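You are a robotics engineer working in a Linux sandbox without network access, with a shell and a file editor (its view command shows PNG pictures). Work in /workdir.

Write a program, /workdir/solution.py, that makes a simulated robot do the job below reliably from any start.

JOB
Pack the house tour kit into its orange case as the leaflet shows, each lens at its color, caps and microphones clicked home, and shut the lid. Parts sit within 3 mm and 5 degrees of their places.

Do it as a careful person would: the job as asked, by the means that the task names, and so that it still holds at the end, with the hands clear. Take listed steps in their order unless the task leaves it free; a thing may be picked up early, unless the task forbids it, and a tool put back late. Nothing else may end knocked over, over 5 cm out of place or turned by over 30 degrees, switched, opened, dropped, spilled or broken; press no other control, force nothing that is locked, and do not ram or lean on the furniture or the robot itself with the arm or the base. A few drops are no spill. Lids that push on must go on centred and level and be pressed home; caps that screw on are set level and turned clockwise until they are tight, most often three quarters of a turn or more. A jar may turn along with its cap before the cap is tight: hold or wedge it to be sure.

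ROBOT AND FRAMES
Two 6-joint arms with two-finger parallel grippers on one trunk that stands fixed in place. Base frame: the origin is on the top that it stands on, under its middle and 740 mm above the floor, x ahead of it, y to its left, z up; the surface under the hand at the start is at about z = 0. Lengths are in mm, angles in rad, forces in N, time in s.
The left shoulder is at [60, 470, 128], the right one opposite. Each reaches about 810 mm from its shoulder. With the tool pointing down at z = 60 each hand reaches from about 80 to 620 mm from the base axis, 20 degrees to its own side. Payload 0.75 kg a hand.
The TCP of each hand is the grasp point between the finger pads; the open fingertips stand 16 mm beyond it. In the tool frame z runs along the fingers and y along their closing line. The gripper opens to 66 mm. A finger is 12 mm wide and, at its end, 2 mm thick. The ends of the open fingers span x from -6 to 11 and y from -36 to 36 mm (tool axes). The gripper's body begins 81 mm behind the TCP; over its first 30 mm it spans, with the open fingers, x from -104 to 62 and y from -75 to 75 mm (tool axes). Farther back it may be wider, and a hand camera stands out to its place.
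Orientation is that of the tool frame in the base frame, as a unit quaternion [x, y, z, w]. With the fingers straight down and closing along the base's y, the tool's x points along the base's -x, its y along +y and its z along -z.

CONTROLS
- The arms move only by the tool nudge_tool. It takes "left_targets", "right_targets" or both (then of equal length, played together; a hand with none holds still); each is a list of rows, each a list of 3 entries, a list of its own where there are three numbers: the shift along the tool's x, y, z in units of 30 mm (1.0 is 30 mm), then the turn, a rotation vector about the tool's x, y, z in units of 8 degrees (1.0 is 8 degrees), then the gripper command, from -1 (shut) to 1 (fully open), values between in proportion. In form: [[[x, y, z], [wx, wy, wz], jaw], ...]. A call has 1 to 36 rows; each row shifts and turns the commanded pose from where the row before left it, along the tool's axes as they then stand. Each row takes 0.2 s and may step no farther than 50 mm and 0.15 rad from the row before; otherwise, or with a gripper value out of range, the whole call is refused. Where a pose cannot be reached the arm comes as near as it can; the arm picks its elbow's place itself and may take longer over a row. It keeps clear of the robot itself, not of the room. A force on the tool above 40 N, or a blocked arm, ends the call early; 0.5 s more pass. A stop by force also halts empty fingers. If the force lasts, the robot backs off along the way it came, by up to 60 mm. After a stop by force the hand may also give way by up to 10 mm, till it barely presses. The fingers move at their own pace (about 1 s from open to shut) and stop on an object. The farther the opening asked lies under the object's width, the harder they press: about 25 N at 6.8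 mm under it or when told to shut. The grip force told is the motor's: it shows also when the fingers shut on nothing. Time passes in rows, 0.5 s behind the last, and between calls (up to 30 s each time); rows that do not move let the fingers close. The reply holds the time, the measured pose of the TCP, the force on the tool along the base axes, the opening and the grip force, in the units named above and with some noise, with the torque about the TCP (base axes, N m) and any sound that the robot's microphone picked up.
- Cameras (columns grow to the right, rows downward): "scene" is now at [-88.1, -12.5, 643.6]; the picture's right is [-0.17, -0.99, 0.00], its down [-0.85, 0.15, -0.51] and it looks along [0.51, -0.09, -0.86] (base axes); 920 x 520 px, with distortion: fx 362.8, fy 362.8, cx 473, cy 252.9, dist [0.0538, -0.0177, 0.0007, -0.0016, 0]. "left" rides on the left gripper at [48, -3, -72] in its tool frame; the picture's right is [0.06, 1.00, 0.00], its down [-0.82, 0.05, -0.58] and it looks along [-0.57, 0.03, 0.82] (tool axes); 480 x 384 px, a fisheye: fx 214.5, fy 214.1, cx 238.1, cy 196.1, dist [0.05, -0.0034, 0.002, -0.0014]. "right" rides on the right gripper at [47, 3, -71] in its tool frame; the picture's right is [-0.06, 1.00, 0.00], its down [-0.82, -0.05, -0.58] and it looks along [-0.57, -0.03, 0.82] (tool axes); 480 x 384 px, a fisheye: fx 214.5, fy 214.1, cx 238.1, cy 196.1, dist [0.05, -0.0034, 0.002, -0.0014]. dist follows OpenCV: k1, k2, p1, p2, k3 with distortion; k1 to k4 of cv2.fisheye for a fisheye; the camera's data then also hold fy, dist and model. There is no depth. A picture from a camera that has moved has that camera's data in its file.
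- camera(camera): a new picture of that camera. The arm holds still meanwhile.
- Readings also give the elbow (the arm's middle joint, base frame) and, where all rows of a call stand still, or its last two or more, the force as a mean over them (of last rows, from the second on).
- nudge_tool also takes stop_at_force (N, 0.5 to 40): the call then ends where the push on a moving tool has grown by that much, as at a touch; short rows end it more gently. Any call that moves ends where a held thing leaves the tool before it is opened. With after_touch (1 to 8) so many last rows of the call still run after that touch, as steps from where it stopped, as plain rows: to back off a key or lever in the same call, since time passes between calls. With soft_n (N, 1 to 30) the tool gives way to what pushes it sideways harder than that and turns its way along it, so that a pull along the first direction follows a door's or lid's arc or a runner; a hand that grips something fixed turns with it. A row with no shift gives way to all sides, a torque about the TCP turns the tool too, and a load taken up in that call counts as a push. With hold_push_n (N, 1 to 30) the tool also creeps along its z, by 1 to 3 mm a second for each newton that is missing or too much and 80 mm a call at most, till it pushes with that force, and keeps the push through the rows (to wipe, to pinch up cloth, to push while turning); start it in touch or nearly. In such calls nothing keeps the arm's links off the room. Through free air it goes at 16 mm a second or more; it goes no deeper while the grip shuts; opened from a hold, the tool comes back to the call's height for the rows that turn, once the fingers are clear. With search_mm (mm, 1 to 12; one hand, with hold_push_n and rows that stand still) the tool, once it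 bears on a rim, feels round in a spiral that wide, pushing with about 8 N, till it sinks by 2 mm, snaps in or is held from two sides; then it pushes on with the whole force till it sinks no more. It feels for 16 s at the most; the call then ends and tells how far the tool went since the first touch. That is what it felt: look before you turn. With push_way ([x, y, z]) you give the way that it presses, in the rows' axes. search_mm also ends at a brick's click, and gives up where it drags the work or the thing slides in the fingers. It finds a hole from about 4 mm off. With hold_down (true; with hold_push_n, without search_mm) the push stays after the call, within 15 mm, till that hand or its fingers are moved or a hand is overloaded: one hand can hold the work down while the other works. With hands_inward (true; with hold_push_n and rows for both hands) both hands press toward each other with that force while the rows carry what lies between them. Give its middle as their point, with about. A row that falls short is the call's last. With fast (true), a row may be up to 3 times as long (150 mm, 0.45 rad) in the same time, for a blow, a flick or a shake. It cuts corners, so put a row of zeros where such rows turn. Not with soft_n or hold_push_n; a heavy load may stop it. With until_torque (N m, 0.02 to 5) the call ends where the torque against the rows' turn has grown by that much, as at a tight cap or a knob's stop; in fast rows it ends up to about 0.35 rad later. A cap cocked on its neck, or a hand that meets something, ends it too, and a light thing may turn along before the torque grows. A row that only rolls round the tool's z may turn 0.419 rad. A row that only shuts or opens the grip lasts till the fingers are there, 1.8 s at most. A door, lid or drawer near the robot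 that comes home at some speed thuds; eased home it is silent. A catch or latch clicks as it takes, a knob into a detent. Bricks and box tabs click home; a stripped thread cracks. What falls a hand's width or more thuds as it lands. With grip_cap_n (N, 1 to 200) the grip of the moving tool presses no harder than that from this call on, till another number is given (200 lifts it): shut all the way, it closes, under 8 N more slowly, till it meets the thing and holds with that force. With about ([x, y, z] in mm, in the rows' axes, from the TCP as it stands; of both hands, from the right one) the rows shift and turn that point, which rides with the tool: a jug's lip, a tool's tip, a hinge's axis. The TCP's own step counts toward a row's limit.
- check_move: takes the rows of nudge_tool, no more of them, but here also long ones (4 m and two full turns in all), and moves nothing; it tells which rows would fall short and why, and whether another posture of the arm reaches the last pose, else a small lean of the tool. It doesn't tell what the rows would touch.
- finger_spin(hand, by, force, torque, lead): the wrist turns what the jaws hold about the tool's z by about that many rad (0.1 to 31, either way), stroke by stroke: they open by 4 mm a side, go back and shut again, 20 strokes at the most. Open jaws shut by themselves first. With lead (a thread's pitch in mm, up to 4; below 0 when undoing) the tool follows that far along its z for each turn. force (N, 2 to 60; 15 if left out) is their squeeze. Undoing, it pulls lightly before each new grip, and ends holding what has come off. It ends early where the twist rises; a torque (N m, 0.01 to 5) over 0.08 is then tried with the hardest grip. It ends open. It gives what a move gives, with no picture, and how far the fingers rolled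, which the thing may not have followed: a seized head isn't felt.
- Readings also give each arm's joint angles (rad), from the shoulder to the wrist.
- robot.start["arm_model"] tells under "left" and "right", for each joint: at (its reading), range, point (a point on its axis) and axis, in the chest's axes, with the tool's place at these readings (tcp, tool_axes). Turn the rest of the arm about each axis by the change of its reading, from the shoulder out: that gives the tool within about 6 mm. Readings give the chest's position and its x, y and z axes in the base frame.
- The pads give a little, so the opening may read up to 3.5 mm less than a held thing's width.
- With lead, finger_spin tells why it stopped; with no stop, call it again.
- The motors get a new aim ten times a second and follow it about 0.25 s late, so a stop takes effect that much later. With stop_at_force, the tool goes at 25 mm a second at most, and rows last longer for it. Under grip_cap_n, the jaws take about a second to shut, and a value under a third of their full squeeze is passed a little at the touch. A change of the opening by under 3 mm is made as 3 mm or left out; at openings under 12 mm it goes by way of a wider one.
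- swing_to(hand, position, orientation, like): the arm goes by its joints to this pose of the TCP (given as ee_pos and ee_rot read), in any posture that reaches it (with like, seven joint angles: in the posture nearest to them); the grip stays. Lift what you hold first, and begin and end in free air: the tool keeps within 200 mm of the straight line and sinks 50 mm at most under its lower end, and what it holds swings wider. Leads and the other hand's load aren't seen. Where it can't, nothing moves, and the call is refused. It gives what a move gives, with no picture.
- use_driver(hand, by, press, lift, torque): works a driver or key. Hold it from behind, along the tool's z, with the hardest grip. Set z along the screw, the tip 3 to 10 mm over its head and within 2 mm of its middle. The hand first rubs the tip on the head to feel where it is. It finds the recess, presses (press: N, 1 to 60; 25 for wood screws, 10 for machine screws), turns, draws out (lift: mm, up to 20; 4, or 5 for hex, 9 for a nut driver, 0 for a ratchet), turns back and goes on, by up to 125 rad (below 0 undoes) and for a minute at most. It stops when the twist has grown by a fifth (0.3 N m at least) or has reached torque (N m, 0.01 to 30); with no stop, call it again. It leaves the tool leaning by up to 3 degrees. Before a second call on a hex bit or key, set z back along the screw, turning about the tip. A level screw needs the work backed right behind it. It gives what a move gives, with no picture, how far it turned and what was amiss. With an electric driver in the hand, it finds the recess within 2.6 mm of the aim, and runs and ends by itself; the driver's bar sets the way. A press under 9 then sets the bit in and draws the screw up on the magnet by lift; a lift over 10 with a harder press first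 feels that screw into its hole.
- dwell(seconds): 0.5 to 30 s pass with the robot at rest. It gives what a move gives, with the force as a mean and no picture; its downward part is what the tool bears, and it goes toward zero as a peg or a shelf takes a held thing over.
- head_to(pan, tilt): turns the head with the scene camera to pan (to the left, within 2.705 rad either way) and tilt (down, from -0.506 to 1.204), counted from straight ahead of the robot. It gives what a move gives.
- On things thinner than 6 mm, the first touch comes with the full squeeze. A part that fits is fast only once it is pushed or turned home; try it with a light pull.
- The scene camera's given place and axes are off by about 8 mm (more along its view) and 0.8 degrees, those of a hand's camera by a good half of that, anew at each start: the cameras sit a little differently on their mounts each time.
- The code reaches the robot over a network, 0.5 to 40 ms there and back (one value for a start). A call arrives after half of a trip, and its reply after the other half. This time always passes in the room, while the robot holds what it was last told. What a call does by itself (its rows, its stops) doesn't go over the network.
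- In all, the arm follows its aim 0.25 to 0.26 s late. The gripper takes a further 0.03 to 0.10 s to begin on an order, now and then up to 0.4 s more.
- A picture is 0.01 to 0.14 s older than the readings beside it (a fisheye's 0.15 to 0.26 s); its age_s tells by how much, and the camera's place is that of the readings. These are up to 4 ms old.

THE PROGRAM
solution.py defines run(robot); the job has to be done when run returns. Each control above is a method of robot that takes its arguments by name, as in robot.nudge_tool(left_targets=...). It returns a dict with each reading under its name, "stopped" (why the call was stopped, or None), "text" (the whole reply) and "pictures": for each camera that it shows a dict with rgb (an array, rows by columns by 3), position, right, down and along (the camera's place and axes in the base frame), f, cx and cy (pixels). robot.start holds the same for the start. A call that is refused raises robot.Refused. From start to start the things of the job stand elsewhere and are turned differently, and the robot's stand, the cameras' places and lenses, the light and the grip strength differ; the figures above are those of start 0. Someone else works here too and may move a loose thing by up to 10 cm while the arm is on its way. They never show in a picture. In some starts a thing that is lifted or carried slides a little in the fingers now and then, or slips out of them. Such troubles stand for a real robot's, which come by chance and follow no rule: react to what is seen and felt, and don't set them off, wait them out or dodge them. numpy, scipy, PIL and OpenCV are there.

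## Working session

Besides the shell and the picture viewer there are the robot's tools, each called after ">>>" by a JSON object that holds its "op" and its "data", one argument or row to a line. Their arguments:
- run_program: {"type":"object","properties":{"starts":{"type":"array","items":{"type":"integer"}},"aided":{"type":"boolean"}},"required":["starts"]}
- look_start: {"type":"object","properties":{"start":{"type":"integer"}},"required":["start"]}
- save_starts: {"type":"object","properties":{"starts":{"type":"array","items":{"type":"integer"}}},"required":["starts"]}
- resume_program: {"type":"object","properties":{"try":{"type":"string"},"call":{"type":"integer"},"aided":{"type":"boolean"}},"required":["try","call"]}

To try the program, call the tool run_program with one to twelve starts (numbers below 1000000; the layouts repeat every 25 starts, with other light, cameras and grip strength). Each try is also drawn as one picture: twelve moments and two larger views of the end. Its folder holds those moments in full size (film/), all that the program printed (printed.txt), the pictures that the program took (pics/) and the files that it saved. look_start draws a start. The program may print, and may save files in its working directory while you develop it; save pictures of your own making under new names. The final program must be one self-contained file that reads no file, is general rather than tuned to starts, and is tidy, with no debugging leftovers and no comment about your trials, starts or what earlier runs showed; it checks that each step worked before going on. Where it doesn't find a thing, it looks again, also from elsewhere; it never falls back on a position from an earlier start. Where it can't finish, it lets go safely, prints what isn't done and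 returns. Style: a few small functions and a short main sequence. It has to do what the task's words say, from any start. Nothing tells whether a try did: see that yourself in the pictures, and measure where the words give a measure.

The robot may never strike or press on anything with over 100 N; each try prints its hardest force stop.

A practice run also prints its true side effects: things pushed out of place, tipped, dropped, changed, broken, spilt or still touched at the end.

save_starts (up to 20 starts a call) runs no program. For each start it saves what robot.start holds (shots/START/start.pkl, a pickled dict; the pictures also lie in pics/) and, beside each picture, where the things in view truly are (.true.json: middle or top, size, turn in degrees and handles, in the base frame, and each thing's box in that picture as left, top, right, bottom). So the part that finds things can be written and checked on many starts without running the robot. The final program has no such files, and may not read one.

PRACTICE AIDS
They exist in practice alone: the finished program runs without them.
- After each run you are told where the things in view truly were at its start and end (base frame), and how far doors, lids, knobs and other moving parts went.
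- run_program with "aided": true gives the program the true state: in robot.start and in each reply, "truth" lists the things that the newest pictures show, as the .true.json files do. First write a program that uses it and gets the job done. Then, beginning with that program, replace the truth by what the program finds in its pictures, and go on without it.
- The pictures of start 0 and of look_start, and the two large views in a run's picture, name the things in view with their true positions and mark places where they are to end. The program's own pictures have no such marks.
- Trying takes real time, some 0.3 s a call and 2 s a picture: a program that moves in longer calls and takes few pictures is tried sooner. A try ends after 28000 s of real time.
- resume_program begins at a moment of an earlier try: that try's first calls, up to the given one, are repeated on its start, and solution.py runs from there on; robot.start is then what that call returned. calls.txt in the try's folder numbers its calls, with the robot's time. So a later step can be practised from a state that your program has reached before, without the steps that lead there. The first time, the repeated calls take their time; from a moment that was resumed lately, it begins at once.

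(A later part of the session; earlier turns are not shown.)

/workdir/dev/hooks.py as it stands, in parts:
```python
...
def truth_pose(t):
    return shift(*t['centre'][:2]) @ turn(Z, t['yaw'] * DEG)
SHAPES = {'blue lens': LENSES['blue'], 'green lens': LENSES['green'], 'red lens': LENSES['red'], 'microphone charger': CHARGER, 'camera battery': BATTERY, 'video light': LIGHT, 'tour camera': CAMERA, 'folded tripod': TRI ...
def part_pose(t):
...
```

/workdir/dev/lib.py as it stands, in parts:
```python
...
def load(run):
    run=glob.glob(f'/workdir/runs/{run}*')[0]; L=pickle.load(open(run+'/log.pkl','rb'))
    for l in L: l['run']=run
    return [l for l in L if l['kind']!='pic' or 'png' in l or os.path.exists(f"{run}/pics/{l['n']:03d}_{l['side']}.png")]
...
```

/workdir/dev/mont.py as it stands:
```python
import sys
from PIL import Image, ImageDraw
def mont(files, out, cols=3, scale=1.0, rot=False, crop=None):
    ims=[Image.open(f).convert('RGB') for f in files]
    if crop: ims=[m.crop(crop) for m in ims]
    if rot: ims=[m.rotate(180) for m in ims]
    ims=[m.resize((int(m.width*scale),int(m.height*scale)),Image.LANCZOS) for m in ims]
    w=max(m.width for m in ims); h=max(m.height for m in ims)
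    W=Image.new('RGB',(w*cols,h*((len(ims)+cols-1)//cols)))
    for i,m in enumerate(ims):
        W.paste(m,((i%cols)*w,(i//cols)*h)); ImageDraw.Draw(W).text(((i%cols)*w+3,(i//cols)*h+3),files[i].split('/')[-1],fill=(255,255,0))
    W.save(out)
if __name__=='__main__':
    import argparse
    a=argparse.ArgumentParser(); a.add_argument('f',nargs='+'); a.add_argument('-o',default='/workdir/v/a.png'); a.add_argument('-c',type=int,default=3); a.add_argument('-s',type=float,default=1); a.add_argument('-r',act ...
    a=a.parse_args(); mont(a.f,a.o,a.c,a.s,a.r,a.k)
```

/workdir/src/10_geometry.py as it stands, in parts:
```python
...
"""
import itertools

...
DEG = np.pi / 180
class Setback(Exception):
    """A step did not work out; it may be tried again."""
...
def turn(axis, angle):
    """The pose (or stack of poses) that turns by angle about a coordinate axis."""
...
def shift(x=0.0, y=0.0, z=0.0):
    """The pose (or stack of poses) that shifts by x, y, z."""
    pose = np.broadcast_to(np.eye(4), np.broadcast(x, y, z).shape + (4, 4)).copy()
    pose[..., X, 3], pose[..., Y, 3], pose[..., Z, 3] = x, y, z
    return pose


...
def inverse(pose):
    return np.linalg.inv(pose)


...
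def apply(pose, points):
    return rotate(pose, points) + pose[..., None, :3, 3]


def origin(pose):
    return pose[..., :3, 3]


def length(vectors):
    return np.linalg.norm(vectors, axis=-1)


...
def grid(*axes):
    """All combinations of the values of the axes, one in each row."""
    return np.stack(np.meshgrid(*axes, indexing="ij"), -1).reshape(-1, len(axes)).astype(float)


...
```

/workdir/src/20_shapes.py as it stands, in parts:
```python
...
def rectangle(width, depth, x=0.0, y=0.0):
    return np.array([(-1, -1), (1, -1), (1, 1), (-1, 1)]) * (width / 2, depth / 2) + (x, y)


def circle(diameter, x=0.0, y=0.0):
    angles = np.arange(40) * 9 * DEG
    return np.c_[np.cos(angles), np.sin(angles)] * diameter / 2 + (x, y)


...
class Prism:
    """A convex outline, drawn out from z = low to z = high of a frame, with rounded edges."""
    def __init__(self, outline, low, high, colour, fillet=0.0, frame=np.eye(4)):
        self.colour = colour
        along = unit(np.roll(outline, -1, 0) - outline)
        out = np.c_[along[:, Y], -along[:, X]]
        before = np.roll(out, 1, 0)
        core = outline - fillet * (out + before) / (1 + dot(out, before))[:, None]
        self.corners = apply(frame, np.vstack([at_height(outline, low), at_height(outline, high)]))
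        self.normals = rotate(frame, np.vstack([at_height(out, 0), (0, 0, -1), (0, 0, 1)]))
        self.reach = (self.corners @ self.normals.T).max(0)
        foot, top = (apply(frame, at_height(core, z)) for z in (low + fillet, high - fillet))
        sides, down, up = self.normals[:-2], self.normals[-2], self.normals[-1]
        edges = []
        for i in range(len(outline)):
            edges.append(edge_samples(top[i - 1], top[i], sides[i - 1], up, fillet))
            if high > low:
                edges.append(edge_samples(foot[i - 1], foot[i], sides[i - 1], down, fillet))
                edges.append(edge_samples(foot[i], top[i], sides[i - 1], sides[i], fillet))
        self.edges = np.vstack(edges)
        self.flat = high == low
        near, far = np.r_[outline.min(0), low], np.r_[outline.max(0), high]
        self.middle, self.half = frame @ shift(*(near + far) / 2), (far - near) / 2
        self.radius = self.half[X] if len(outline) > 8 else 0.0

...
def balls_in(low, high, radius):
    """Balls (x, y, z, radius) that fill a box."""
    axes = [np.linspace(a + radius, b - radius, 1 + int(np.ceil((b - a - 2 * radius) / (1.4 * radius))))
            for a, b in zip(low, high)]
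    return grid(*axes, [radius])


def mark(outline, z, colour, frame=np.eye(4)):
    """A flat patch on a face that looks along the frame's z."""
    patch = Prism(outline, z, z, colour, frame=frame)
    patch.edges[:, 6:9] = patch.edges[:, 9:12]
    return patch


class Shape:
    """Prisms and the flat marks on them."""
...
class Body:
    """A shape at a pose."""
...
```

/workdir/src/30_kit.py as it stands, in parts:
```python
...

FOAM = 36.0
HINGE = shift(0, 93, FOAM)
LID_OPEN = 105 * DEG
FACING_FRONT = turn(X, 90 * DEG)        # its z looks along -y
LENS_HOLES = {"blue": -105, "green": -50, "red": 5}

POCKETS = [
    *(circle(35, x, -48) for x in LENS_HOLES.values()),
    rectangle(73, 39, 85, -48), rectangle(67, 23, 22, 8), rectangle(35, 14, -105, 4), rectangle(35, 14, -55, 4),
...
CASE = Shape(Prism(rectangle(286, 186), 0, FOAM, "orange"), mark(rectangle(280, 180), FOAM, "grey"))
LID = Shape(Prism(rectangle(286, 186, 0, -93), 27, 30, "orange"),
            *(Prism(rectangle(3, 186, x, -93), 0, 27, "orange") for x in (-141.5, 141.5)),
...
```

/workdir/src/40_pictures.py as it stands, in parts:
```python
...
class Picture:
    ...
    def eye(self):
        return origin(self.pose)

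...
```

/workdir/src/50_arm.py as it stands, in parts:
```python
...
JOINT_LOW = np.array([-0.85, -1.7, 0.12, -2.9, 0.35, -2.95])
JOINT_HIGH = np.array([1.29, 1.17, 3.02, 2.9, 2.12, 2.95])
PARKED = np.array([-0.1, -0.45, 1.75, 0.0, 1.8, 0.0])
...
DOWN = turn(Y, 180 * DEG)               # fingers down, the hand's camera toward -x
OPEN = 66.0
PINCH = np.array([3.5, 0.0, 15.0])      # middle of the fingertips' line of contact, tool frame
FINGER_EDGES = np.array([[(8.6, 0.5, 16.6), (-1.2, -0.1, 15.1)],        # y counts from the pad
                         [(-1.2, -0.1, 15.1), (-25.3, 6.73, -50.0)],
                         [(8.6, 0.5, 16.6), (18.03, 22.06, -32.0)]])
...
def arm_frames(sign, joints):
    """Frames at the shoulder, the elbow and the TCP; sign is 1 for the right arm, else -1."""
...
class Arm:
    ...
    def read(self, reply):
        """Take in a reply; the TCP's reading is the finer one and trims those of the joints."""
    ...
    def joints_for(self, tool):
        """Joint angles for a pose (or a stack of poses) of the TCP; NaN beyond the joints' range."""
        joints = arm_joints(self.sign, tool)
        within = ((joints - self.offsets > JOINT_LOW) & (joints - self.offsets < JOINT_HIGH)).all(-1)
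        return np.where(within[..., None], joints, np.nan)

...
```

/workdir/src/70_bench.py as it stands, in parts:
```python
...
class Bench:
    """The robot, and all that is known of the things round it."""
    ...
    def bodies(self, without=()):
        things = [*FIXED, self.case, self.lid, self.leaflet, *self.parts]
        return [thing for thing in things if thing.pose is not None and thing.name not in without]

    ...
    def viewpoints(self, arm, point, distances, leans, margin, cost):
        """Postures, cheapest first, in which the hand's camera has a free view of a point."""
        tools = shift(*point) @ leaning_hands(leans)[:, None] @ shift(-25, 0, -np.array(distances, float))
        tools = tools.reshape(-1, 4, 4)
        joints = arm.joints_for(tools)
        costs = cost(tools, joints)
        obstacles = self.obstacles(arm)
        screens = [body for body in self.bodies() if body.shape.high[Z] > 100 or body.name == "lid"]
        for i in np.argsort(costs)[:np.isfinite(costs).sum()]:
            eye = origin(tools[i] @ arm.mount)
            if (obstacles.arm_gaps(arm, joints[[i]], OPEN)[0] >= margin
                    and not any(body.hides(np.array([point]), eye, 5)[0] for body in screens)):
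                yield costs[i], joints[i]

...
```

View /workdir/v/a.png

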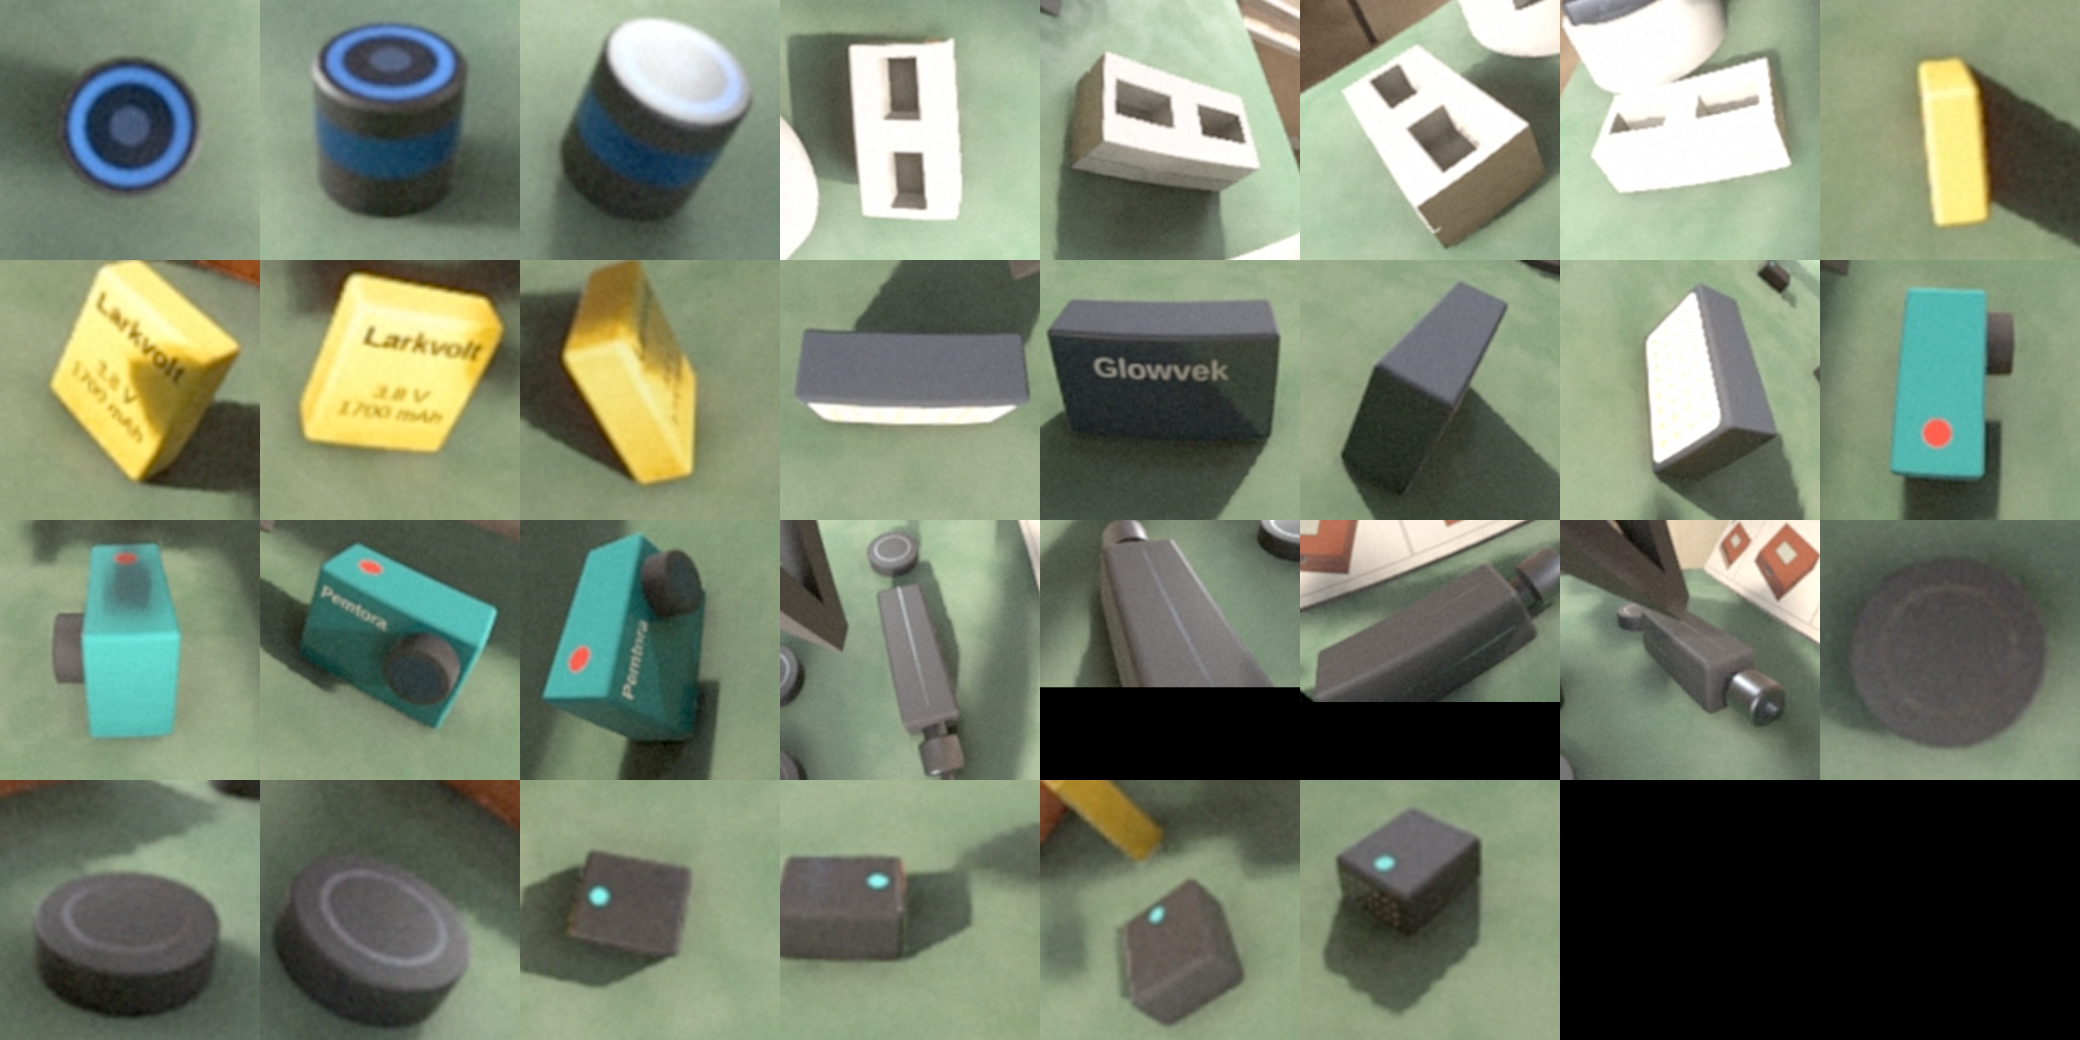

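```bash
cd /workdir && cat > /tmp/a.py <<'E'
exec(open('/workdir/dev/lib.py').read())
for n,d,T in pickle.load(open('/workdir/dev/parts.pkl','rb')):
    if 'batt' in n or 'charger' in n: print(n, origin(inverse(T)@d['pose']))
E
python3 /tmp/a.py; python3 dev/mont.py runs/004_start2/pics/0{05,08,10,12,14,17,19,21,23}_left.png -r -s 1.3 -c 3
```

```text
microphone charger [ 39.26 -37.36 167.87]
microphone charger [ 86.68  74.02 123.7 ]
microphone charger [100.99 -16.63 105.28]
microphone charger [  58.5  -107.44  120.36]
camera battery [ 46.05   5.55 174.24]
camera battery [-54.23  96.96 104.65]
camera battery [ 47.78 104.65  98.09]
camera battery [106.55  39.72  95.2 ]
```

View /workdir/v/a.png

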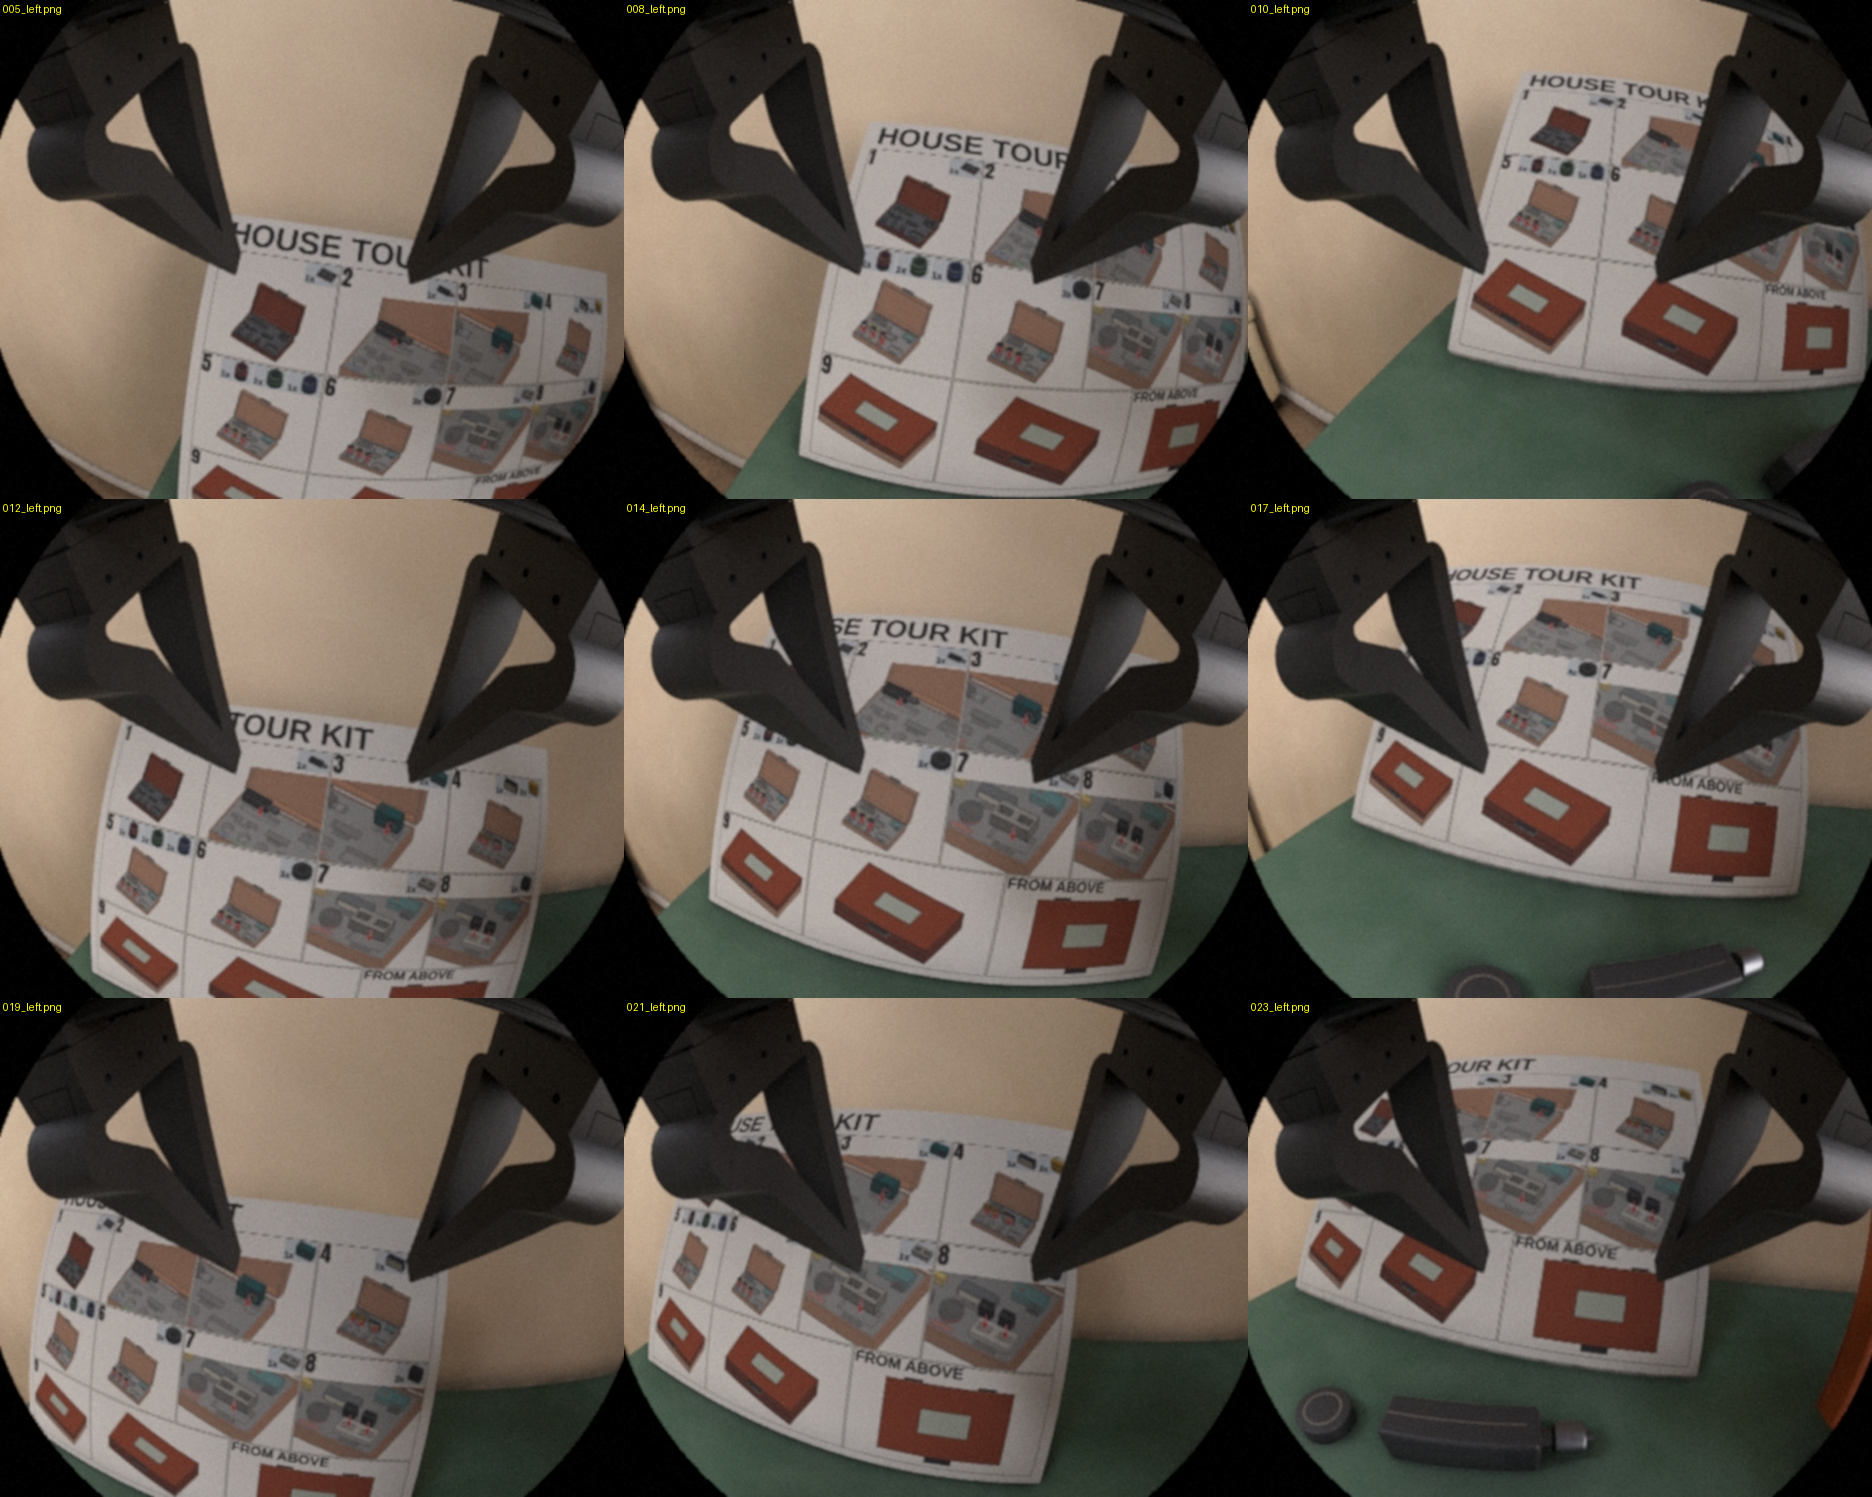

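```bash
cd /workdir && python3 - <<'E'
import re
s=open('src/20_shapes.py').read()
s=s.replace('''    angles = np.arange(40) * 9 * DEG
''','''    angles = np.arange(0, 360, 9 if diameter > 15 else 30) * DEG
''')
s=s.replace('''        self.flat = high == low
''','''        self.flat, self.round = high == low, len(outline) > 8
''').replace("self.half[X] if len(outline) > 8 else 0.0","self.half[X] if self.round else 0.0")
open('src/20_shapes.py','w').write(s)

s=open('src/30_kit.py').read()
i=s.index('LID = Shape(')
s=s[:i]+'''LID = Shape(Prism(rectangle(286, 186, 0, -93), 25, 28, "orange"),
            *(Prism(rectangle(3, 186, x, -93), 0, 25, "orange") for x in (-141.5, 141.5)),
            *(Prism(rectangle(280, 3, 0, y), 0, 25, "orange") for y in (-1.5, -184.5)),
            Prism(rectangle(50, 15, 0, -193), 18, 22, "dark"))
LEAFLET = Shape(Prism(rectangle(420, 297, 0, 148.5), -60, 0, "white", frame=turn(X, 63 * DEG)),
                Prism(rectangle(3000, 100, 0, 243), 0, 900, None))      # with the wall behind it


def lid_pose(case_pose, angle):
    return case_pose @ HINGE @ turn(X, -np.asarray(angle))


class Kind:
    """A sort of part. Its frame has its origin under its first prism and, when packed, the case's axes.

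    It looks the same after each of its spins, and can lie on the table in each of its rests.
    A grip is a pose of the tool in its frame; the fingertips go bite deep beside it.
    """

    def __init__(self, name, prisms, spins=1, bite=10.0):
        self.name, self.shape, block = name, Shape(*prisms), prisms[0]
        self.size, self.middle, self.round = 2 * block.half, origin(block.middle), block.round
        self.spins = turn(Z, np.arange(spins) * 360 / spins * DEG)
        self.rests = [shift(z=-apply(face, self.shape.corners)[:, Z].min()) @ face for face in
                      [*turn(X, np.array([0, -90, 180, 90]) * DEG), *turn(Y, np.array([90, -90]) * DEG)]]
        self.rests = np.array(self.rests[:3 if self.round else 6]) @ shift(*-self.middle * (1, 1, 0))
        self.rests[:, :2, 3] -= apply(self.rests, self.middle[None])[:, 0, :2]
        grips = []
        for axis, hand in ((X, turn(Z, 90 * DEG)), (Y, np.eye(4)), (Z, turn(X, 90 * DEG))):
            if self.size[axis] < 60 and not (self.round and axis == Y):
                sideways = [other for other in (X, Y, Z) if other != axis and (other == Z or not self.round)]
                pinches = [np.zeros(3), *(sign * (block.half - bite) * np.eye(3)[other]
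                                          for other in sideways for sign in (1, -1))]
                for pinch, flip, pitch in itertools.product(pinches, (0, 180), range(0, 360, 15)):
                    pose = shift(*self.middle + pinch) @ hand @ turn(Y, pitch * DEG) @ turn(Z, flip * DEG)
                    grips.append((pose @ shift(*-PINCH), self.size[axis], length(pinch[:2]),
                                  ((block.half + pinch * np.sign(pose[:3, Z])) / (abs(pose[:3, Z]) + 1e-6)).min()))
        self.grips, self.widths, levers, bites = (np.array(each) for each in zip(*grips))
        self.awkwardness = self.widths / 40 + levers / 10 + np.maximum(9 - bites, 0) / 2


def lens(colour, height):
    return Kind(colour + " lens", [
        Prism(circle(34), 0, height, "dark", 1.2), Prism(circle(34.1), height / 3, height * 2 / 3, colour),
        mark(circle(28), height, colour), mark(circle(21.2), height, "dark")], 24)


ALONG_X = turn(Z, 90 * DEG) @ FACING_FRONT
BLUE_LENS, GREEN_LENS, RED_LENS = lens("blue", 34), lens("green", 30), lens("red", 42)
CAP = Kind("cap", [Prism(circle(39), 0, 12, "dark", 0.5)], 24, bite=8.0)
BATTERY = Kind("battery", [Prism(rectangle(34, 13), 0, 40, "yellow", 1.4)], 2)
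LIGHT = Kind("light", [Prism(rectangle(66, 22), 0, 42, "dark", 1.0),
                       mark(rectangle(60, 36.5, 0, 21), 11, "white", FACING_FRONT)])
CAMERA = Kind("camera", [Prism(rectangle(58, 26), 0, 42, "teal", 1.0), mark(circle(8, -17, 0), 42, "red"),
                         Prism(circle(22, 15, 26), 13, 22, "dark", frame=FACING_FRONT)])
TRIPOD = Kind("tripod", [Prism(rectangle(82, 28), 0, 28, "dark", 1.4),
                         Prism(circle(11.5, 0, 14), 41, 49, "dark", frame=ALONG_X),
                         Prism(circle(20, 0, 14), 49, 65, None, 0.5, frame=ALONG_X)], bite=9.0)
CHARGER = Kind("charger", [Prism(rectangle(72, 38), 0, 26, "white", 0.3),
                           *(mark(rectangle(25, 15, x), 26, None) for x in (-18.5, 18.5))], 2, bite=7.0)
MIC = Kind("microphone", [Prism(rectangle(24, 14), 0, 28, "dark", 0.8),
                          mark(circle(4, 0, 22.5), 7, "cyan", FACING_FRONT)], bite=8.0)

# A part's foot goes in at the height rim of the case's frame, and sinks by depth.
Place = collections.namedtuple("Place", "kind x y rim depth clicks")
PLACES = [
    Place(TRIPOD, -74.75, 52, FOAM, 14, False), Place(CAMERA, 95, 52, FOAM, 26, False),
    Place(LIGHT, 22, 8, FOAM, 26, False), *(Place(BATTERY, x, 4, FOAM, 25, False) for x in (-105, -55)),
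    *(Place(kind, x, -48, FOAM, kind.size[Z] - 16, False)
      for kind, x in zip((BLUE_LENS, GREEN_LENS, RED_LENS), LENS_HOLES)),
    *(Place(CAP, x, -48, 52, 8, True) for x in LENS_HOLES),
    Place(CHARGER, 85, -48, FOAM, 16, False), *(Place(MIC, x, -48, 46, 14, True) for x in (66.5, 103.5))]


def seat_of(place, lift=0.0):
    """The pose of a packed part in the case's frame, lifted from there."""
    return shift(place.x, place.y, place.rim - place.depth + lift)


class Part(Body):
    def __init__(self, kind, pose=None):
        super().__init__(kind.name, kind.shape, pose)
        self.kind, self.place = kind, None
'''
s=s.replace('LENS_HOLES = {"blue": -105, "green": -50, "red": 5}','LENS_HOLES = (-105, -50, 5)').replace('LENS_HOLES.values()','LENS_HOLES')
s=s.replace('FOAM = 36.0\n','PINCH = np.array([3.5, 0.0, 15.0])      # middle of the fingertips\' line of contact, tool frame\nFOAM = 36.0\n')
open('src/30_kit.py','w').write(s)
s=open('src/50_arm.py').read()
s=re.sub(r'PINCH = .*\n','',s,1)
open('src/50_arm.py','w').write(s)
s=open('src/10_geometry.py').read().replace('import itertools','import collections\nimport itertools')
open('src/10_geometry.py','w').write(s)
E
cat > src/55_room.py <<'E'
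# ---------------------------------------------------------------- keeping clear

def finger_balls():
    balls = []
    for back in (1, 4, 8, 13, 19, 26, 35, 46, 60, 75):
        radius = 1.2 + 0.2 * back
        for x in np.linspace(-2.2 - 0.37 * back + radius, 9.6 + 0.2 * back - radius, 3 if back < 15 else 2):
            balls.append((x, 1.2 + 0.27 * back, 16.5 - back, radius))
    return np.array(balls)


# Balls (x, y, z, radius) round the robot's links, each in its link's frame.
FINGER = finger_balls()
UPPER_ARM, FOREARM = grid([0], [0], (190, 245, 300), [50]), grid([0], [0], np.arange(0, 251, 50), [45])
HAND = np.vstack([balls_in((-33, -79, -113), (33, 79, -79), 17), balls_in((-108, -23, -127), (-20, 23, -79), 23),
                  [(47, 0, -82, 22), (0, 0, -130, 48), (0, 0, -165, 48), (0, 0, -200, 48)]])
LEAST_GAPS = np.r_[np.full(len(UPPER_ARM) + len(FOREARM), 12),
                   (0.08 * length(np.vstack([HAND, FINGER, FINGER])[:, :3] - PINCH)).clip(1, 8)]


def held_balls(part, hold):
    """Balls along the edges of a part that is held at the pose hold in the tool frame."""
    points = np.vstack([solid.edges[::5, :3] for solid in part.shape.solids])
    return np.c_[apply(hold, points), np.ones(len(points))]


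class Obstacles:
    """The solids of some bodies, and the table, as rounded boxes."""

    def __init__(self, bodies):
        solids = [(body.pose @ solid.middle, solid) for body in bodies for solid in body.shape.solids]
        self.frames = inverse(np.array([middle for middle, _ in solids]))
        self.radii = np.array([solid.radius for _, solid in solids])
        self.halves = np.array([solid.half for _, solid in solids]) - np.outer(self.radii, (1, 1, 0))

    def distances(self, points, chosen=slice(None)):
        beyond = np.maximum(abs(apply(self.frames[chosen], points)) - self.halves[chosen, None], 0)
        sideways = np.maximum(np.hypot(beyond[..., X], beyond[..., Y]) - self.radii[chosen, None], 0)
        return np.hypot(sideways, beyond[..., Z])

    def gaps(self, frames, balls):
        """How far each ball stays clear (up to 50 mm) with its frame at each of the poses."""
        middle = balls[:, :3].mean(0, keepdims=True)
        extent = (length(balls[:, :3] - middle) + balls[:, 3]).max()
        centres = apply(frames, balls[:, :3])
        nearest = centres[..., Z].copy()
        for solid, near in enumerate(self.distances(apply(frames, middle)[:, 0]) < extent + 50):
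            if near.any():
                distances = self.distances(centres[near].reshape(-1, 3), [solid])
                nearest[near] = np.minimum(nearest[near], distances.reshape(-1, len(balls)))
        return np.minimum(nearest - balls[:, 3], 50)

    def arm_gaps(self, arm, joints, opening, load=None):
        """How far each ball of an arm, and of its load, stays clear in each of the postures."""
        upper, fore, tool = arm_frames(arm.sign, joints)
        groups = [(upper, UPPER_ARM), (fore, FOREARM), (tool, HAND), (tool @ shift(y=opening / 2), FINGER),
                  (tool @ shift(y=-opening / 2), FINGER * (1, -1, 1, 1))] + ([] if load is None else [(tool, load)])
        return np.hstack([self.gaps(*group) for group in groups])

    def room(self, arm, tools, opening):
        """For each pose of the tool, how many times over the arm keeps its least gaps; 0 out of reach."""
        joints = arm.joints_for(tools)
        reached = ~np.isnan(joints).any(1)
        room = np.zeros(len(tools))
        if reached.any():
            gaps = self.arm_gaps(arm, joints[reached], np.broadcast_to(opening, len(tools))[reached])
            room[reached] = (gaps / LEAST_GAPS).min(1).clip(0, 3)
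        return room


MAST = Body("mast", Shape(Prism(circle(96), 0, 55, None), Prism(circle(70), 0, 700, None)), np.eye(4))
ARM_FOOT = Shape(Prism(circle(200), 0, 22, None), Prism(circle(150), 0, 170, None),
                 Prism(rectangle(150, 130, -130), 0, 80, None))
FIXED = [MAST, *(Body("arm's foot", ARM_FOOT, shift(60, y)) for y in (-470, 470))]
PARKED_ARM = Shape(Prism(rectangle(520, 170, 100), 230, 560, None))


def waypoints(arm, joints):
    """Postures above this one, and drawn back from it, that a way round things may lead through."""
    tool = arm_frames(arm.sign, joints)[2]
    lifted = arm.joints_for(shift(z=np.array([20, 45, 80, 130, 190])) @ tool)
    drawn_back = [np.r_[joints[0], posture, joints[5]] for posture in
                  ((0.2, 1.45, 0, 1.4), (0.0, 1.3, 0, 1.75), (-0.2, 1.9, 0, 1.4), PARKED[1:5])]
    halfway = [(joints + posture) / 2 for posture in drawn_back]
    return [joints, *lifted[~np.isnan(lifted).any(1)], *halfway, *drawn_back]


def effort(joints, others):
    """Roughly how far (mm) the hand travels between postures."""
    return length((others - joints) * (400, 400, 300, 250, 250, 200))


def find_way(arm, goal, obstacles, margin, load=None):
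    """Joint angles that lead to the goal margin clear of the obstacles, less near the two ends."""
    start = arm.joints
    at_ends = obstacles.arm_gaps(arm, np.array([start, goal]), arm.opening, load)
    checked = {}

    def is_clear(one, other):
        key = one.tobytes() + other.tobytes()
        if key not in checked:
            postures = np.linspace(one, other, 2 + int(effort(one, other) / 14))
            tips = origin(arm_frames(arm.sign, np.vstack([postures, start, goal]))[2])
            away = length(tips[:-2, None] - tips[-2:])[..., None]
            needed = (0.7 * at_ends - 1 + 0.12 * away).min(1).clip(None, margin)
            checked[key] = (obstacles.arm_gaps(arm, postures, arm.opening, load) >= needed).all()
        return checked[key]

    pairs = itertools.product(waypoints(arm, start), waypoints(arm, goal))
    for one, other in sorted(pairs, key=lambda p: effort(start, p[0]) + effort(*p) + effort(p[1], goal)):
        if is_clear(start, one) and is_clear(other, goal) and is_clear(one, other):
            return [posture for posture in (one, other) if posture is not start and posture is not goal] + [goal]
    raise Setback(f"no free way for the {arm.side} arm")


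def leaning_hands(leans):
    """Orientations of the tool: every spin about its own axis, at these leans to every side."""
    lean, side, spin = grid(np.array(leans) * DEG, np.arange(0, 360, 30) * DEG, np.arange(0, 360, 30) * DEG).T
    distinct = (lean > 0) | (side == 0)
    return (turn(Z, side) @ turn(Y, lean) @ turn(Z, spin) @ DOWN)[distinct]


def lean_of(tool):
    return np.arccos(-tool[..., Z, Z].clip(-1, 1))
E
cat > src/75_planning.py <<'E'
# ---------------------------------------------------------------- choosing grips

HOVER = 40.0                            # height above a grip from which the hand looks and comes down
Move = collections.namedtuple("Move", "cost arm part width grip target")


def jaw_for(width):
    return np.minimum(width + 18, OPEN)


def grip_costs(bench, part, poses, heights, spread, care):
    """For the part at each pose: what each arm's each grip costs, and with which spin.

    The grip must be free at each of the heights, with the fingers opened by spread. Both results
    are arrays of poses by arms by grips; the cost is infinite where the grip cannot be taken.
    """
    kind = part.kind
    tools = poses[:, None, None] @ kind.spins[:, None] @ kind.grips
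    fitting = (abs(tools[..., Z, Y]) < 0.2) & (lean_of(tools) < 62 * DEG) & (kind.awkwardness < 5)
    openings = np.broadcast_to(np.minimum(kind.widths + spread, OPEN), fitting.shape)
    costs = np.full((2,) + fitting.shape, np.inf)
    for arm, cost in zip(bench.arms, costs):
        obstacles, room = bench.obstacles(arm, [part]), 3.0 * fitting
        for height in heights:
            free = room >= 1
            room[free] = np.minimum(room[free], obstacles.room(arm, shift(z=height) @ tools[free], openings[free]))
        free = room >= 1
        joints = arm.joints_for(tools[free]) - arm.offsets
        cramped = np.maximum(1 - np.minimum(joints - JOINT_LOW, JOINT_HIGH - joints) / 0.2, 0).sum(1)
        cost[free] = care * (lean_of(tools[free]) ** 2 * 3 + 3 / room[free] + 2 * cramped + abs(joints[:, 5]) / 10)
    return costs.min(2).swapaxes(0, 1), costs.argmin(2).swapaxes(0, 1)


def free_spots(bench, part):
    """Free spots on the table where a part can be put down: one for each arm, and one for both."""
    spots = grid(np.arange(90, 470, 20), np.arange(-460, 461, 20), [10])
    obstacles = Obstacles(bench.bodies([part]))
    gaps = np.minimum(obstacles.distances(spots).min(0), obstacles.distances(spots + (0, 0, 130)).min(0) - 50)
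    crowding = np.maximum(part.kind.size.max() / 2 + 60 - gaps, 0) * 6
    left, right = (length(spots - (60, y, 10)) for y in (470, -470))
    askew = np.maximum(0.45 * (470 - abs(spots[:, Y])) + 60 - spots[:, X], 0) * 3
    wishes = abs(left - 340) + abs(spots[:, Y] - 300), abs(right - 340) + abs(spots[:, Y] + 300), np.maximum(left, right)
    return np.array([spots[(crowding + askew + wish).argmin(), :2] for wish in wishes])


def next_move(bench, part, place):
    """The first move of the cheapest way to pack a part, by way of the table where that is needed."""
    kind = part.kind
    poses = np.array([part.pose, bench.case.pose @ seat_of(place, 4 * place.clicks)])
    here, here_spins = grip_costs(bench, part, poses[:1], (0, HOVER), 18, 1)
    onward, spins = grip_costs(bench, part, poses[1:], (0, place.depth + 5, place.depth + 30), 8, 2)
    total = here + onward + kind.awkwardness
    if total.min() > 14:
        yaws = turn(Z, np.arange(0, 360, 45) * DEG)
        stops = (shift(*free_spots(bench, part).T)[:, None, None] @ yaws[:, None] @ kind.rests).reshape(-1, 4, 4)
        at_stops, stop_spins = grip_costs(bench, part, stops, (0, HOVER), 18, 1)
        at_stops += 2 + (apply(stops, kind.middle[None])[:, 0, Z, None, None] / kind.size.min()) ** 2 / 2
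        cheapest = onward[0]
        for _ in range(3):
            from_stops = at_stops + (at_stops + cheapest + kind.awkwardness).min((1, 2), keepdims=True)
            cheapest = np.minimum(cheapest, from_stops.min(0))
        total = here + np.vstack([onward, from_stops]) + kind.awkwardness
        poses, spins = np.vstack([poses, stops]), np.vstack([spins, stop_spins])
    if np.isinf(total.min()):
        raise Setback(f"no grip brings the {part.name} to its place")
    target, arm, grip = np.unravel_index(total.argmin(), total.shape)
    spin = kind.spins[here_spins[0, arm, grip]]
    pose = poses[1 + target] @ kind.spins[spins[target, arm, grip]] @ inverse(spin)
    return Move(total.min(), bench.arms[arm], part, kind.widths[grip], spin @ kind.grips[grip],
                pose if target else inverse(poses[1]) @ pose), target > 0
E
python3 - <<'E'
s=open('/workdir/src/70_bench.py').read()
s=s.replace("thing.name not in without","thing not in without").replace("(obstacles.arm_gaps(arm, joints[[i]], OPEN)[0] >= margin","(obstacles.arm_gaps(arm, joints[[i]], OPEN).min() >= margin")
open('/workdir/src/70_bench.py','w').write(s)
s=open('/workdir/dev/hooks.py').read()
i=s.index('SHAPES =')
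s=s[:i]+'''KINDS = {'blue lens': BLUE_LENS, 'green lens': GREEN_LENS, 'red lens': RED_LENS, 'microphone charger': CHARGER, 'camera battery': BATTERY, 'video light': LIGHT, 'tour camera': CAMERA, 'folded tripod': TRIPOD, 'lens cap': CAP, 'clip microphone': MIC}
def part_pose(t):
    T = truth_pose(t); k = KINDS[t['name']]; c = {'folded tripod': (14.5, 0, 0), 'tour camera': (0, -4.5, 0)}.get(t['name'], (0, 0, 0))
    if t['tilt'] > 45: return T @ turn(Z, 180 * DEG) @ k.rests[1]
    return T @ shift(-c[0], -c[1], t['foot_top_z'][0])
def from_truth(bench, things):
    bench.leaflet.pose = shift(400, 330) @ turn(Z, -90 * DEG)
    for i, t in enumerate(things):
        if t['name'] == 'orange kit case': bench.case.pose = truth_pose(t)
        elif t['name'] == 'leaflet': bench.leaflet.pose = truth_pose(t) @ shift(0, -96)
        elif t['name'] in KINDS: bench.parts.append(Part(KINDS[t['name']], part_pose(t)))
'''
open('/workdir/dev/hooks.py','w').write(s)
E
cat > dev/plantest.py <<'E'
exec(open('/workdir/dev/lib.py').read()); exec(open('/workdir/dev/hooks.py').read())
LAY=pickle.load(open('/workdir/dev/layouts.pkl','rb'))
class R: pass
def bench_of(n):
    r=R(); r.start=pickle.load(open(f'/workdir/shots/{n}/start.pkl','rb')); b=Bench(r); from_truth(b,list(LAY[n%25].values())); return b
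if __name__=='__main__':
  for n in map(int,sys.argv[1:]):
    b=bench_of(n); t0=time.time(); out=[]
    for pl in PLACES:
        ps=[p for p in b.parts if p.kind is pl.kind and p.place is None]
        if not ps: out.append('-'); continue
        p=ps[0]; o=pl.kind.name[:4]+':'
        for k in range(5):
            try: m,via=next_move(b,p,pl)
            except Setback: o+='NONE'; break
            T=m.target if via else b.case.pose@seat_of(pl)@m.target
            o+=f"{m.arm.side[0]}{m.width:.0f}({lean_of(p.pose@m.grip)/DEG:.0f}>{lean_of(T@m.grip)/DEG:.0f},{m.cost:.0f})"; p.pose=T
            if not via: break
        p.pose=b.case.pose@seat_of(pl); p.place=pl; out.append(o)
    print(n,f'{time.time()-t0:.0f}s',*out)
E
python3 dev/plantest.py 0 1 2 3
```

```text
0 5s trip:l28(0>0,6) came:r58(0>0,5) ligh:r22(0>0,4) batt:r34(15>15,7) batt:r34(30>30,16)r13(0>0,5) blue:l34(15>15,7) gree:l34(15>15,6) red :l34(15>15,7) cap:l39(15>15,7) cap:l39(15>15,8) cap:l39(15>15,9) char:r38(0>0,10) micr:r24(30>30,28)r24(45>45,17)r14(15>15,5) micr:NONE
1 3s trip:l28(0>0,5) came:r58(0>0,5) ligh:r22(0>0,4) batt:r13(15>15,5) batt:r13(0>0,4) blue:l34(0>0,4) gree:l34(15>15,5) red :l34(15>15,5) cap:l39(15>15,6) cap:l39(0>0,5) cap:l39(0>0,6) - micr:r24(30>60,19)r14(0>0,3) micr:r28(0>0,24)r24(45>45,16)r14(0>0,4)
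2 7s trip:l28(0>0,5) came:r58(0>0,5) ligh:r22(0>0,12)r22(0>0,5) batt:NONE batt:r13(15>15,8) blue:l34(15>15,5) gree:l34(15>15,5) red :l34(15>15,5) cap:l39(0>0,5) cap:l39(0>0,5) cap:l39(15>15,6) char:r38(45>45,25)r38(0>0,12) micr:r28(0>0,26)r24(45>45,18)r24(15>15,6) micr:r24(0>0,26)r24(45>45,18)r24(15>15,5)
3 6s trip:NONE came:r58(30>30,9) ligh:r22(30>30,14)r22(15>15,5) batt:r13(15>15,7) batt:r13(0>0,5) blue:l34(15>15,5) gree:l34(15>15,5) red :l34(15>15,6) cap:NONE cap:l39(30>30,10) cap:l39(15>15,7) char:NONE micr:r28(15>15,18)r24(45>45,10) micr:r28(15>15,19)r24(45>45,11)<stdin>:101: DeprecationWarning: 'count' is passed as positional argument
```

```bash
cd /workdir && cat > dev/plandiag.py <<'E'
exec(open('/workdir/dev/plantest.py').read().split("if __name__")[0])
def why(b,p,pose,heights,spread):
    k=p.kind; tools=pose@k.spins[:,None]@k.grips; fit=(abs(tools[...,Z,Y])<.2)&(lean_of(tools)<62*DEG)&(k.awkwardness<5); op=np.broadcast_to(np.minimum(k.widths+spread,OPEN),fit.shape)[fit]; tools=tools[fit]; out=''
    for arm in b.arms:
        J=[arm.joints_for(shift(z=h)@tools) for h in heights]; ok=~np.isnan(J).any((0,2))
        if not ok.any(): out+=f' {arm.side}: no IK'; continue
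        G=np.min([b.obstacles(arm,[p]).arm_gaps(arm,j[ok],op[ok]) for j in J],0); R=G/LEAST_GAPS; i=R.min(1).argmax(); bi=R[i].argmin()
        balls=np.vstack([UPPER_ARM,FOREARM,HAND,FINGER,FINGER]); out+=f' {arm.side}: {ok.sum()} IK, best room {R[i].min():.2f} lean {lean_of(tools[ok][i])/DEG:.0f} ball {bi} {balls[bi].round()} gap {G[i,bi]:.1f}'
    return out
for n in range(25):
    b=bench_of(n)
    for pl in PLACES:
        ps=[p for p in b.parts if p.kind is pl.kind and p.place is None]
        if not ps: continue
        p=ps[0]; seat=b.case.pose@seat_of(pl,4*pl.clicks)
        if np.isinf(grip_costs(b,p,p.pose[None],(0,HOVER),18,1)[0].min()): print(n,p.name,'PICK',origin(p.pose).round(),why(b,p,p.pose,(0,HOVER),18))
        if np.isinf(grip_costs(b,p,seat[None],(0,pl.depth+5,pl.depth+30),8,1)[0].min()): print(n,p.name,'SEAT',origin(seat).round(),why(b,p,seat,(0,pl.depth+5,pl.depth+30),8))
        p.pose=b.case.pose@seat_of(pl); p.place=pl
E
python3 dev/plandiag.py
```

```text
0 microphone PICK [  95. -337.    7.]  left: no IK right: 49 IK, best room -3.80 lean 45 ball 50 [3. 5. 4. 4.] gap -3.8
3 tripod PICK [417. 232.   0.]  left: 75 IK, best room -3.80 lean 60 ball 50 [3. 5. 4. 4.] gap -3.8 right: no IK
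3 cap PICK [282. 172.   0.]  left: 998 IK, best room 0.35 lean 45 ball 36 [ 47.   0. -82.  22.] gap 2.8 right: 116 IK, best room -2.64 lean 30 ball 63 [  8.  21. -58.  16.] gap -16.2
3 charger SEAT [468. -51.  20.]  left: 54 IK, best room -1.17 lean 30 ball 40 [-1.  1. 16.  1.] gap -1.2 right: 86 IK, best room -0.09 lean 15 ball 40 [-1.  1. 16.  1.] gap -0.1
4 charger SEAT [173. -63.  20.]  left: no IK right: 84 IK, best room -0.09 lean 15 ball 40 [-1.  1. 16.  1.] gap -0.1
6 tripod PICK [431. 292.   0.]  left: 90 IK, best room -3.80 lean 30 ball 74 [3. 5. 4. 4.] gap -3.8 right: no IK
9 camera PICK [ 561. -136.    0.]  left: no IK right: 11 IK, best room -1.84 lean 15 ball 31 [ -85.    0. -102.   23.] gap -14.7
12 battery PICK [ 565. -231.    0.]  left: no IK right: 204 IK, best room -0.90 lean 15 ball 36 [ 47.   0. -82.  22.] gap -7.2
12 cap PICK [404. 180.   0.]  left: 1044 IK, best room -1.40 lean 60 ball 64 [-1.  1. 16.  1.] gap -1.4 right: 54 IK, best room -3.80 lean 60 ball 74 [3. 5. 4. 4.] gap -3.8
13 microphone PICK [ -37. -267.    7.]  left: no IK right: 11 IK, best room 0.52 lean 45 ball 31 [ -85.    0. -102.   23.] gap 4.2
15 battery PICK [ 524. -104.    0.]  left: no IK right: 168 IK, best room -2.36 lean 15 ball 37 [   0.    0. -130.   48.] gap -18.9
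19 red lens PICK [ 24. 159.   0.]  left: 144 IK, best room 0.01 lean 45 ball 36 [ 47.   0. -82.  22.] gap 0.1 right: no IK
19 cap PICK [265. 247.   0.]  left: 1024 IK, best room 0.64 lean 45 ball 31 [ -85.    0. -102.   23.] gap 5.2 right: 24 IK, best room -2.51 lean 45 ball 60 [-11.  17. -44.  13.] gap -12.6
20 tripod PICK [112.  68.   0.]  left: 10 IK, best room 0.98 lean 60 ball 36 [ 47.   0. -82.  22.] gap 7.8 right: no IK
22 cap PICK [206.  98.   0.]  left: 710 IK, best room 0.64 lean 45 ball 31 [ -85.    0. -102.   23.] gap 5.2 right: 238 IK, best room -2.60 lean 30 ball 60 [-11.  17. -44.  13.] gap -13.0
22 cap PICK [302. 122.   0.]  left: 982 IK, best room 0.64 lean 45 ball 31 [ -85.    0. -102.   23.] gap 5.2 right: 190 IK, best room -2.27 lean 45 ball 59 [  8.  14. -30.  10.] gap -8.5
23 camera PICK [ 532. -190.    0.]  left: no IK right: 105 IK, best room -1.63 lean 0 ball 37 [   0.    0. -130.   48.] gap -13.1
23 cap PICK [473. 172.   0.]  left: 942 IK, best room -3.80 lean 30 ball 50 [3. 5. 4. 4.] gap -3.8 right: 24 IK, best room -3.80 lean 60 ball 50 [3. 5. 4. 4.] gap -3.8
24 tripod PICK [435. 301.   0.]  left: 88 IK, best room -3.80 lean 30 ball 74 [3. 5. 4. 4.] gap -3.8 right: no IK
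24 battery PICK [ 561. -115.    0.]  left: no IK right: 40 IK, best room 0.65 lean 30 ball 29 [ 16.  62. -96.  17.] gap 5.2
24 cap PICK [334. 152.   0.]  left: 1048 IK, best room 0.29 lean 45 ball 31 [ -85.    0. -102.   23.] gap 2.3 right: 146 IK, best room -2.55 lean 45 ball 59 [  8.  14. -30.  10.] gap -9.5
24 cap PICK [413. 428.   0.]  left: 1104 IK, best room -3.80 lean 15 ball 50 [3. 5. 4. 4.] gap -3.8 right: no IK
```

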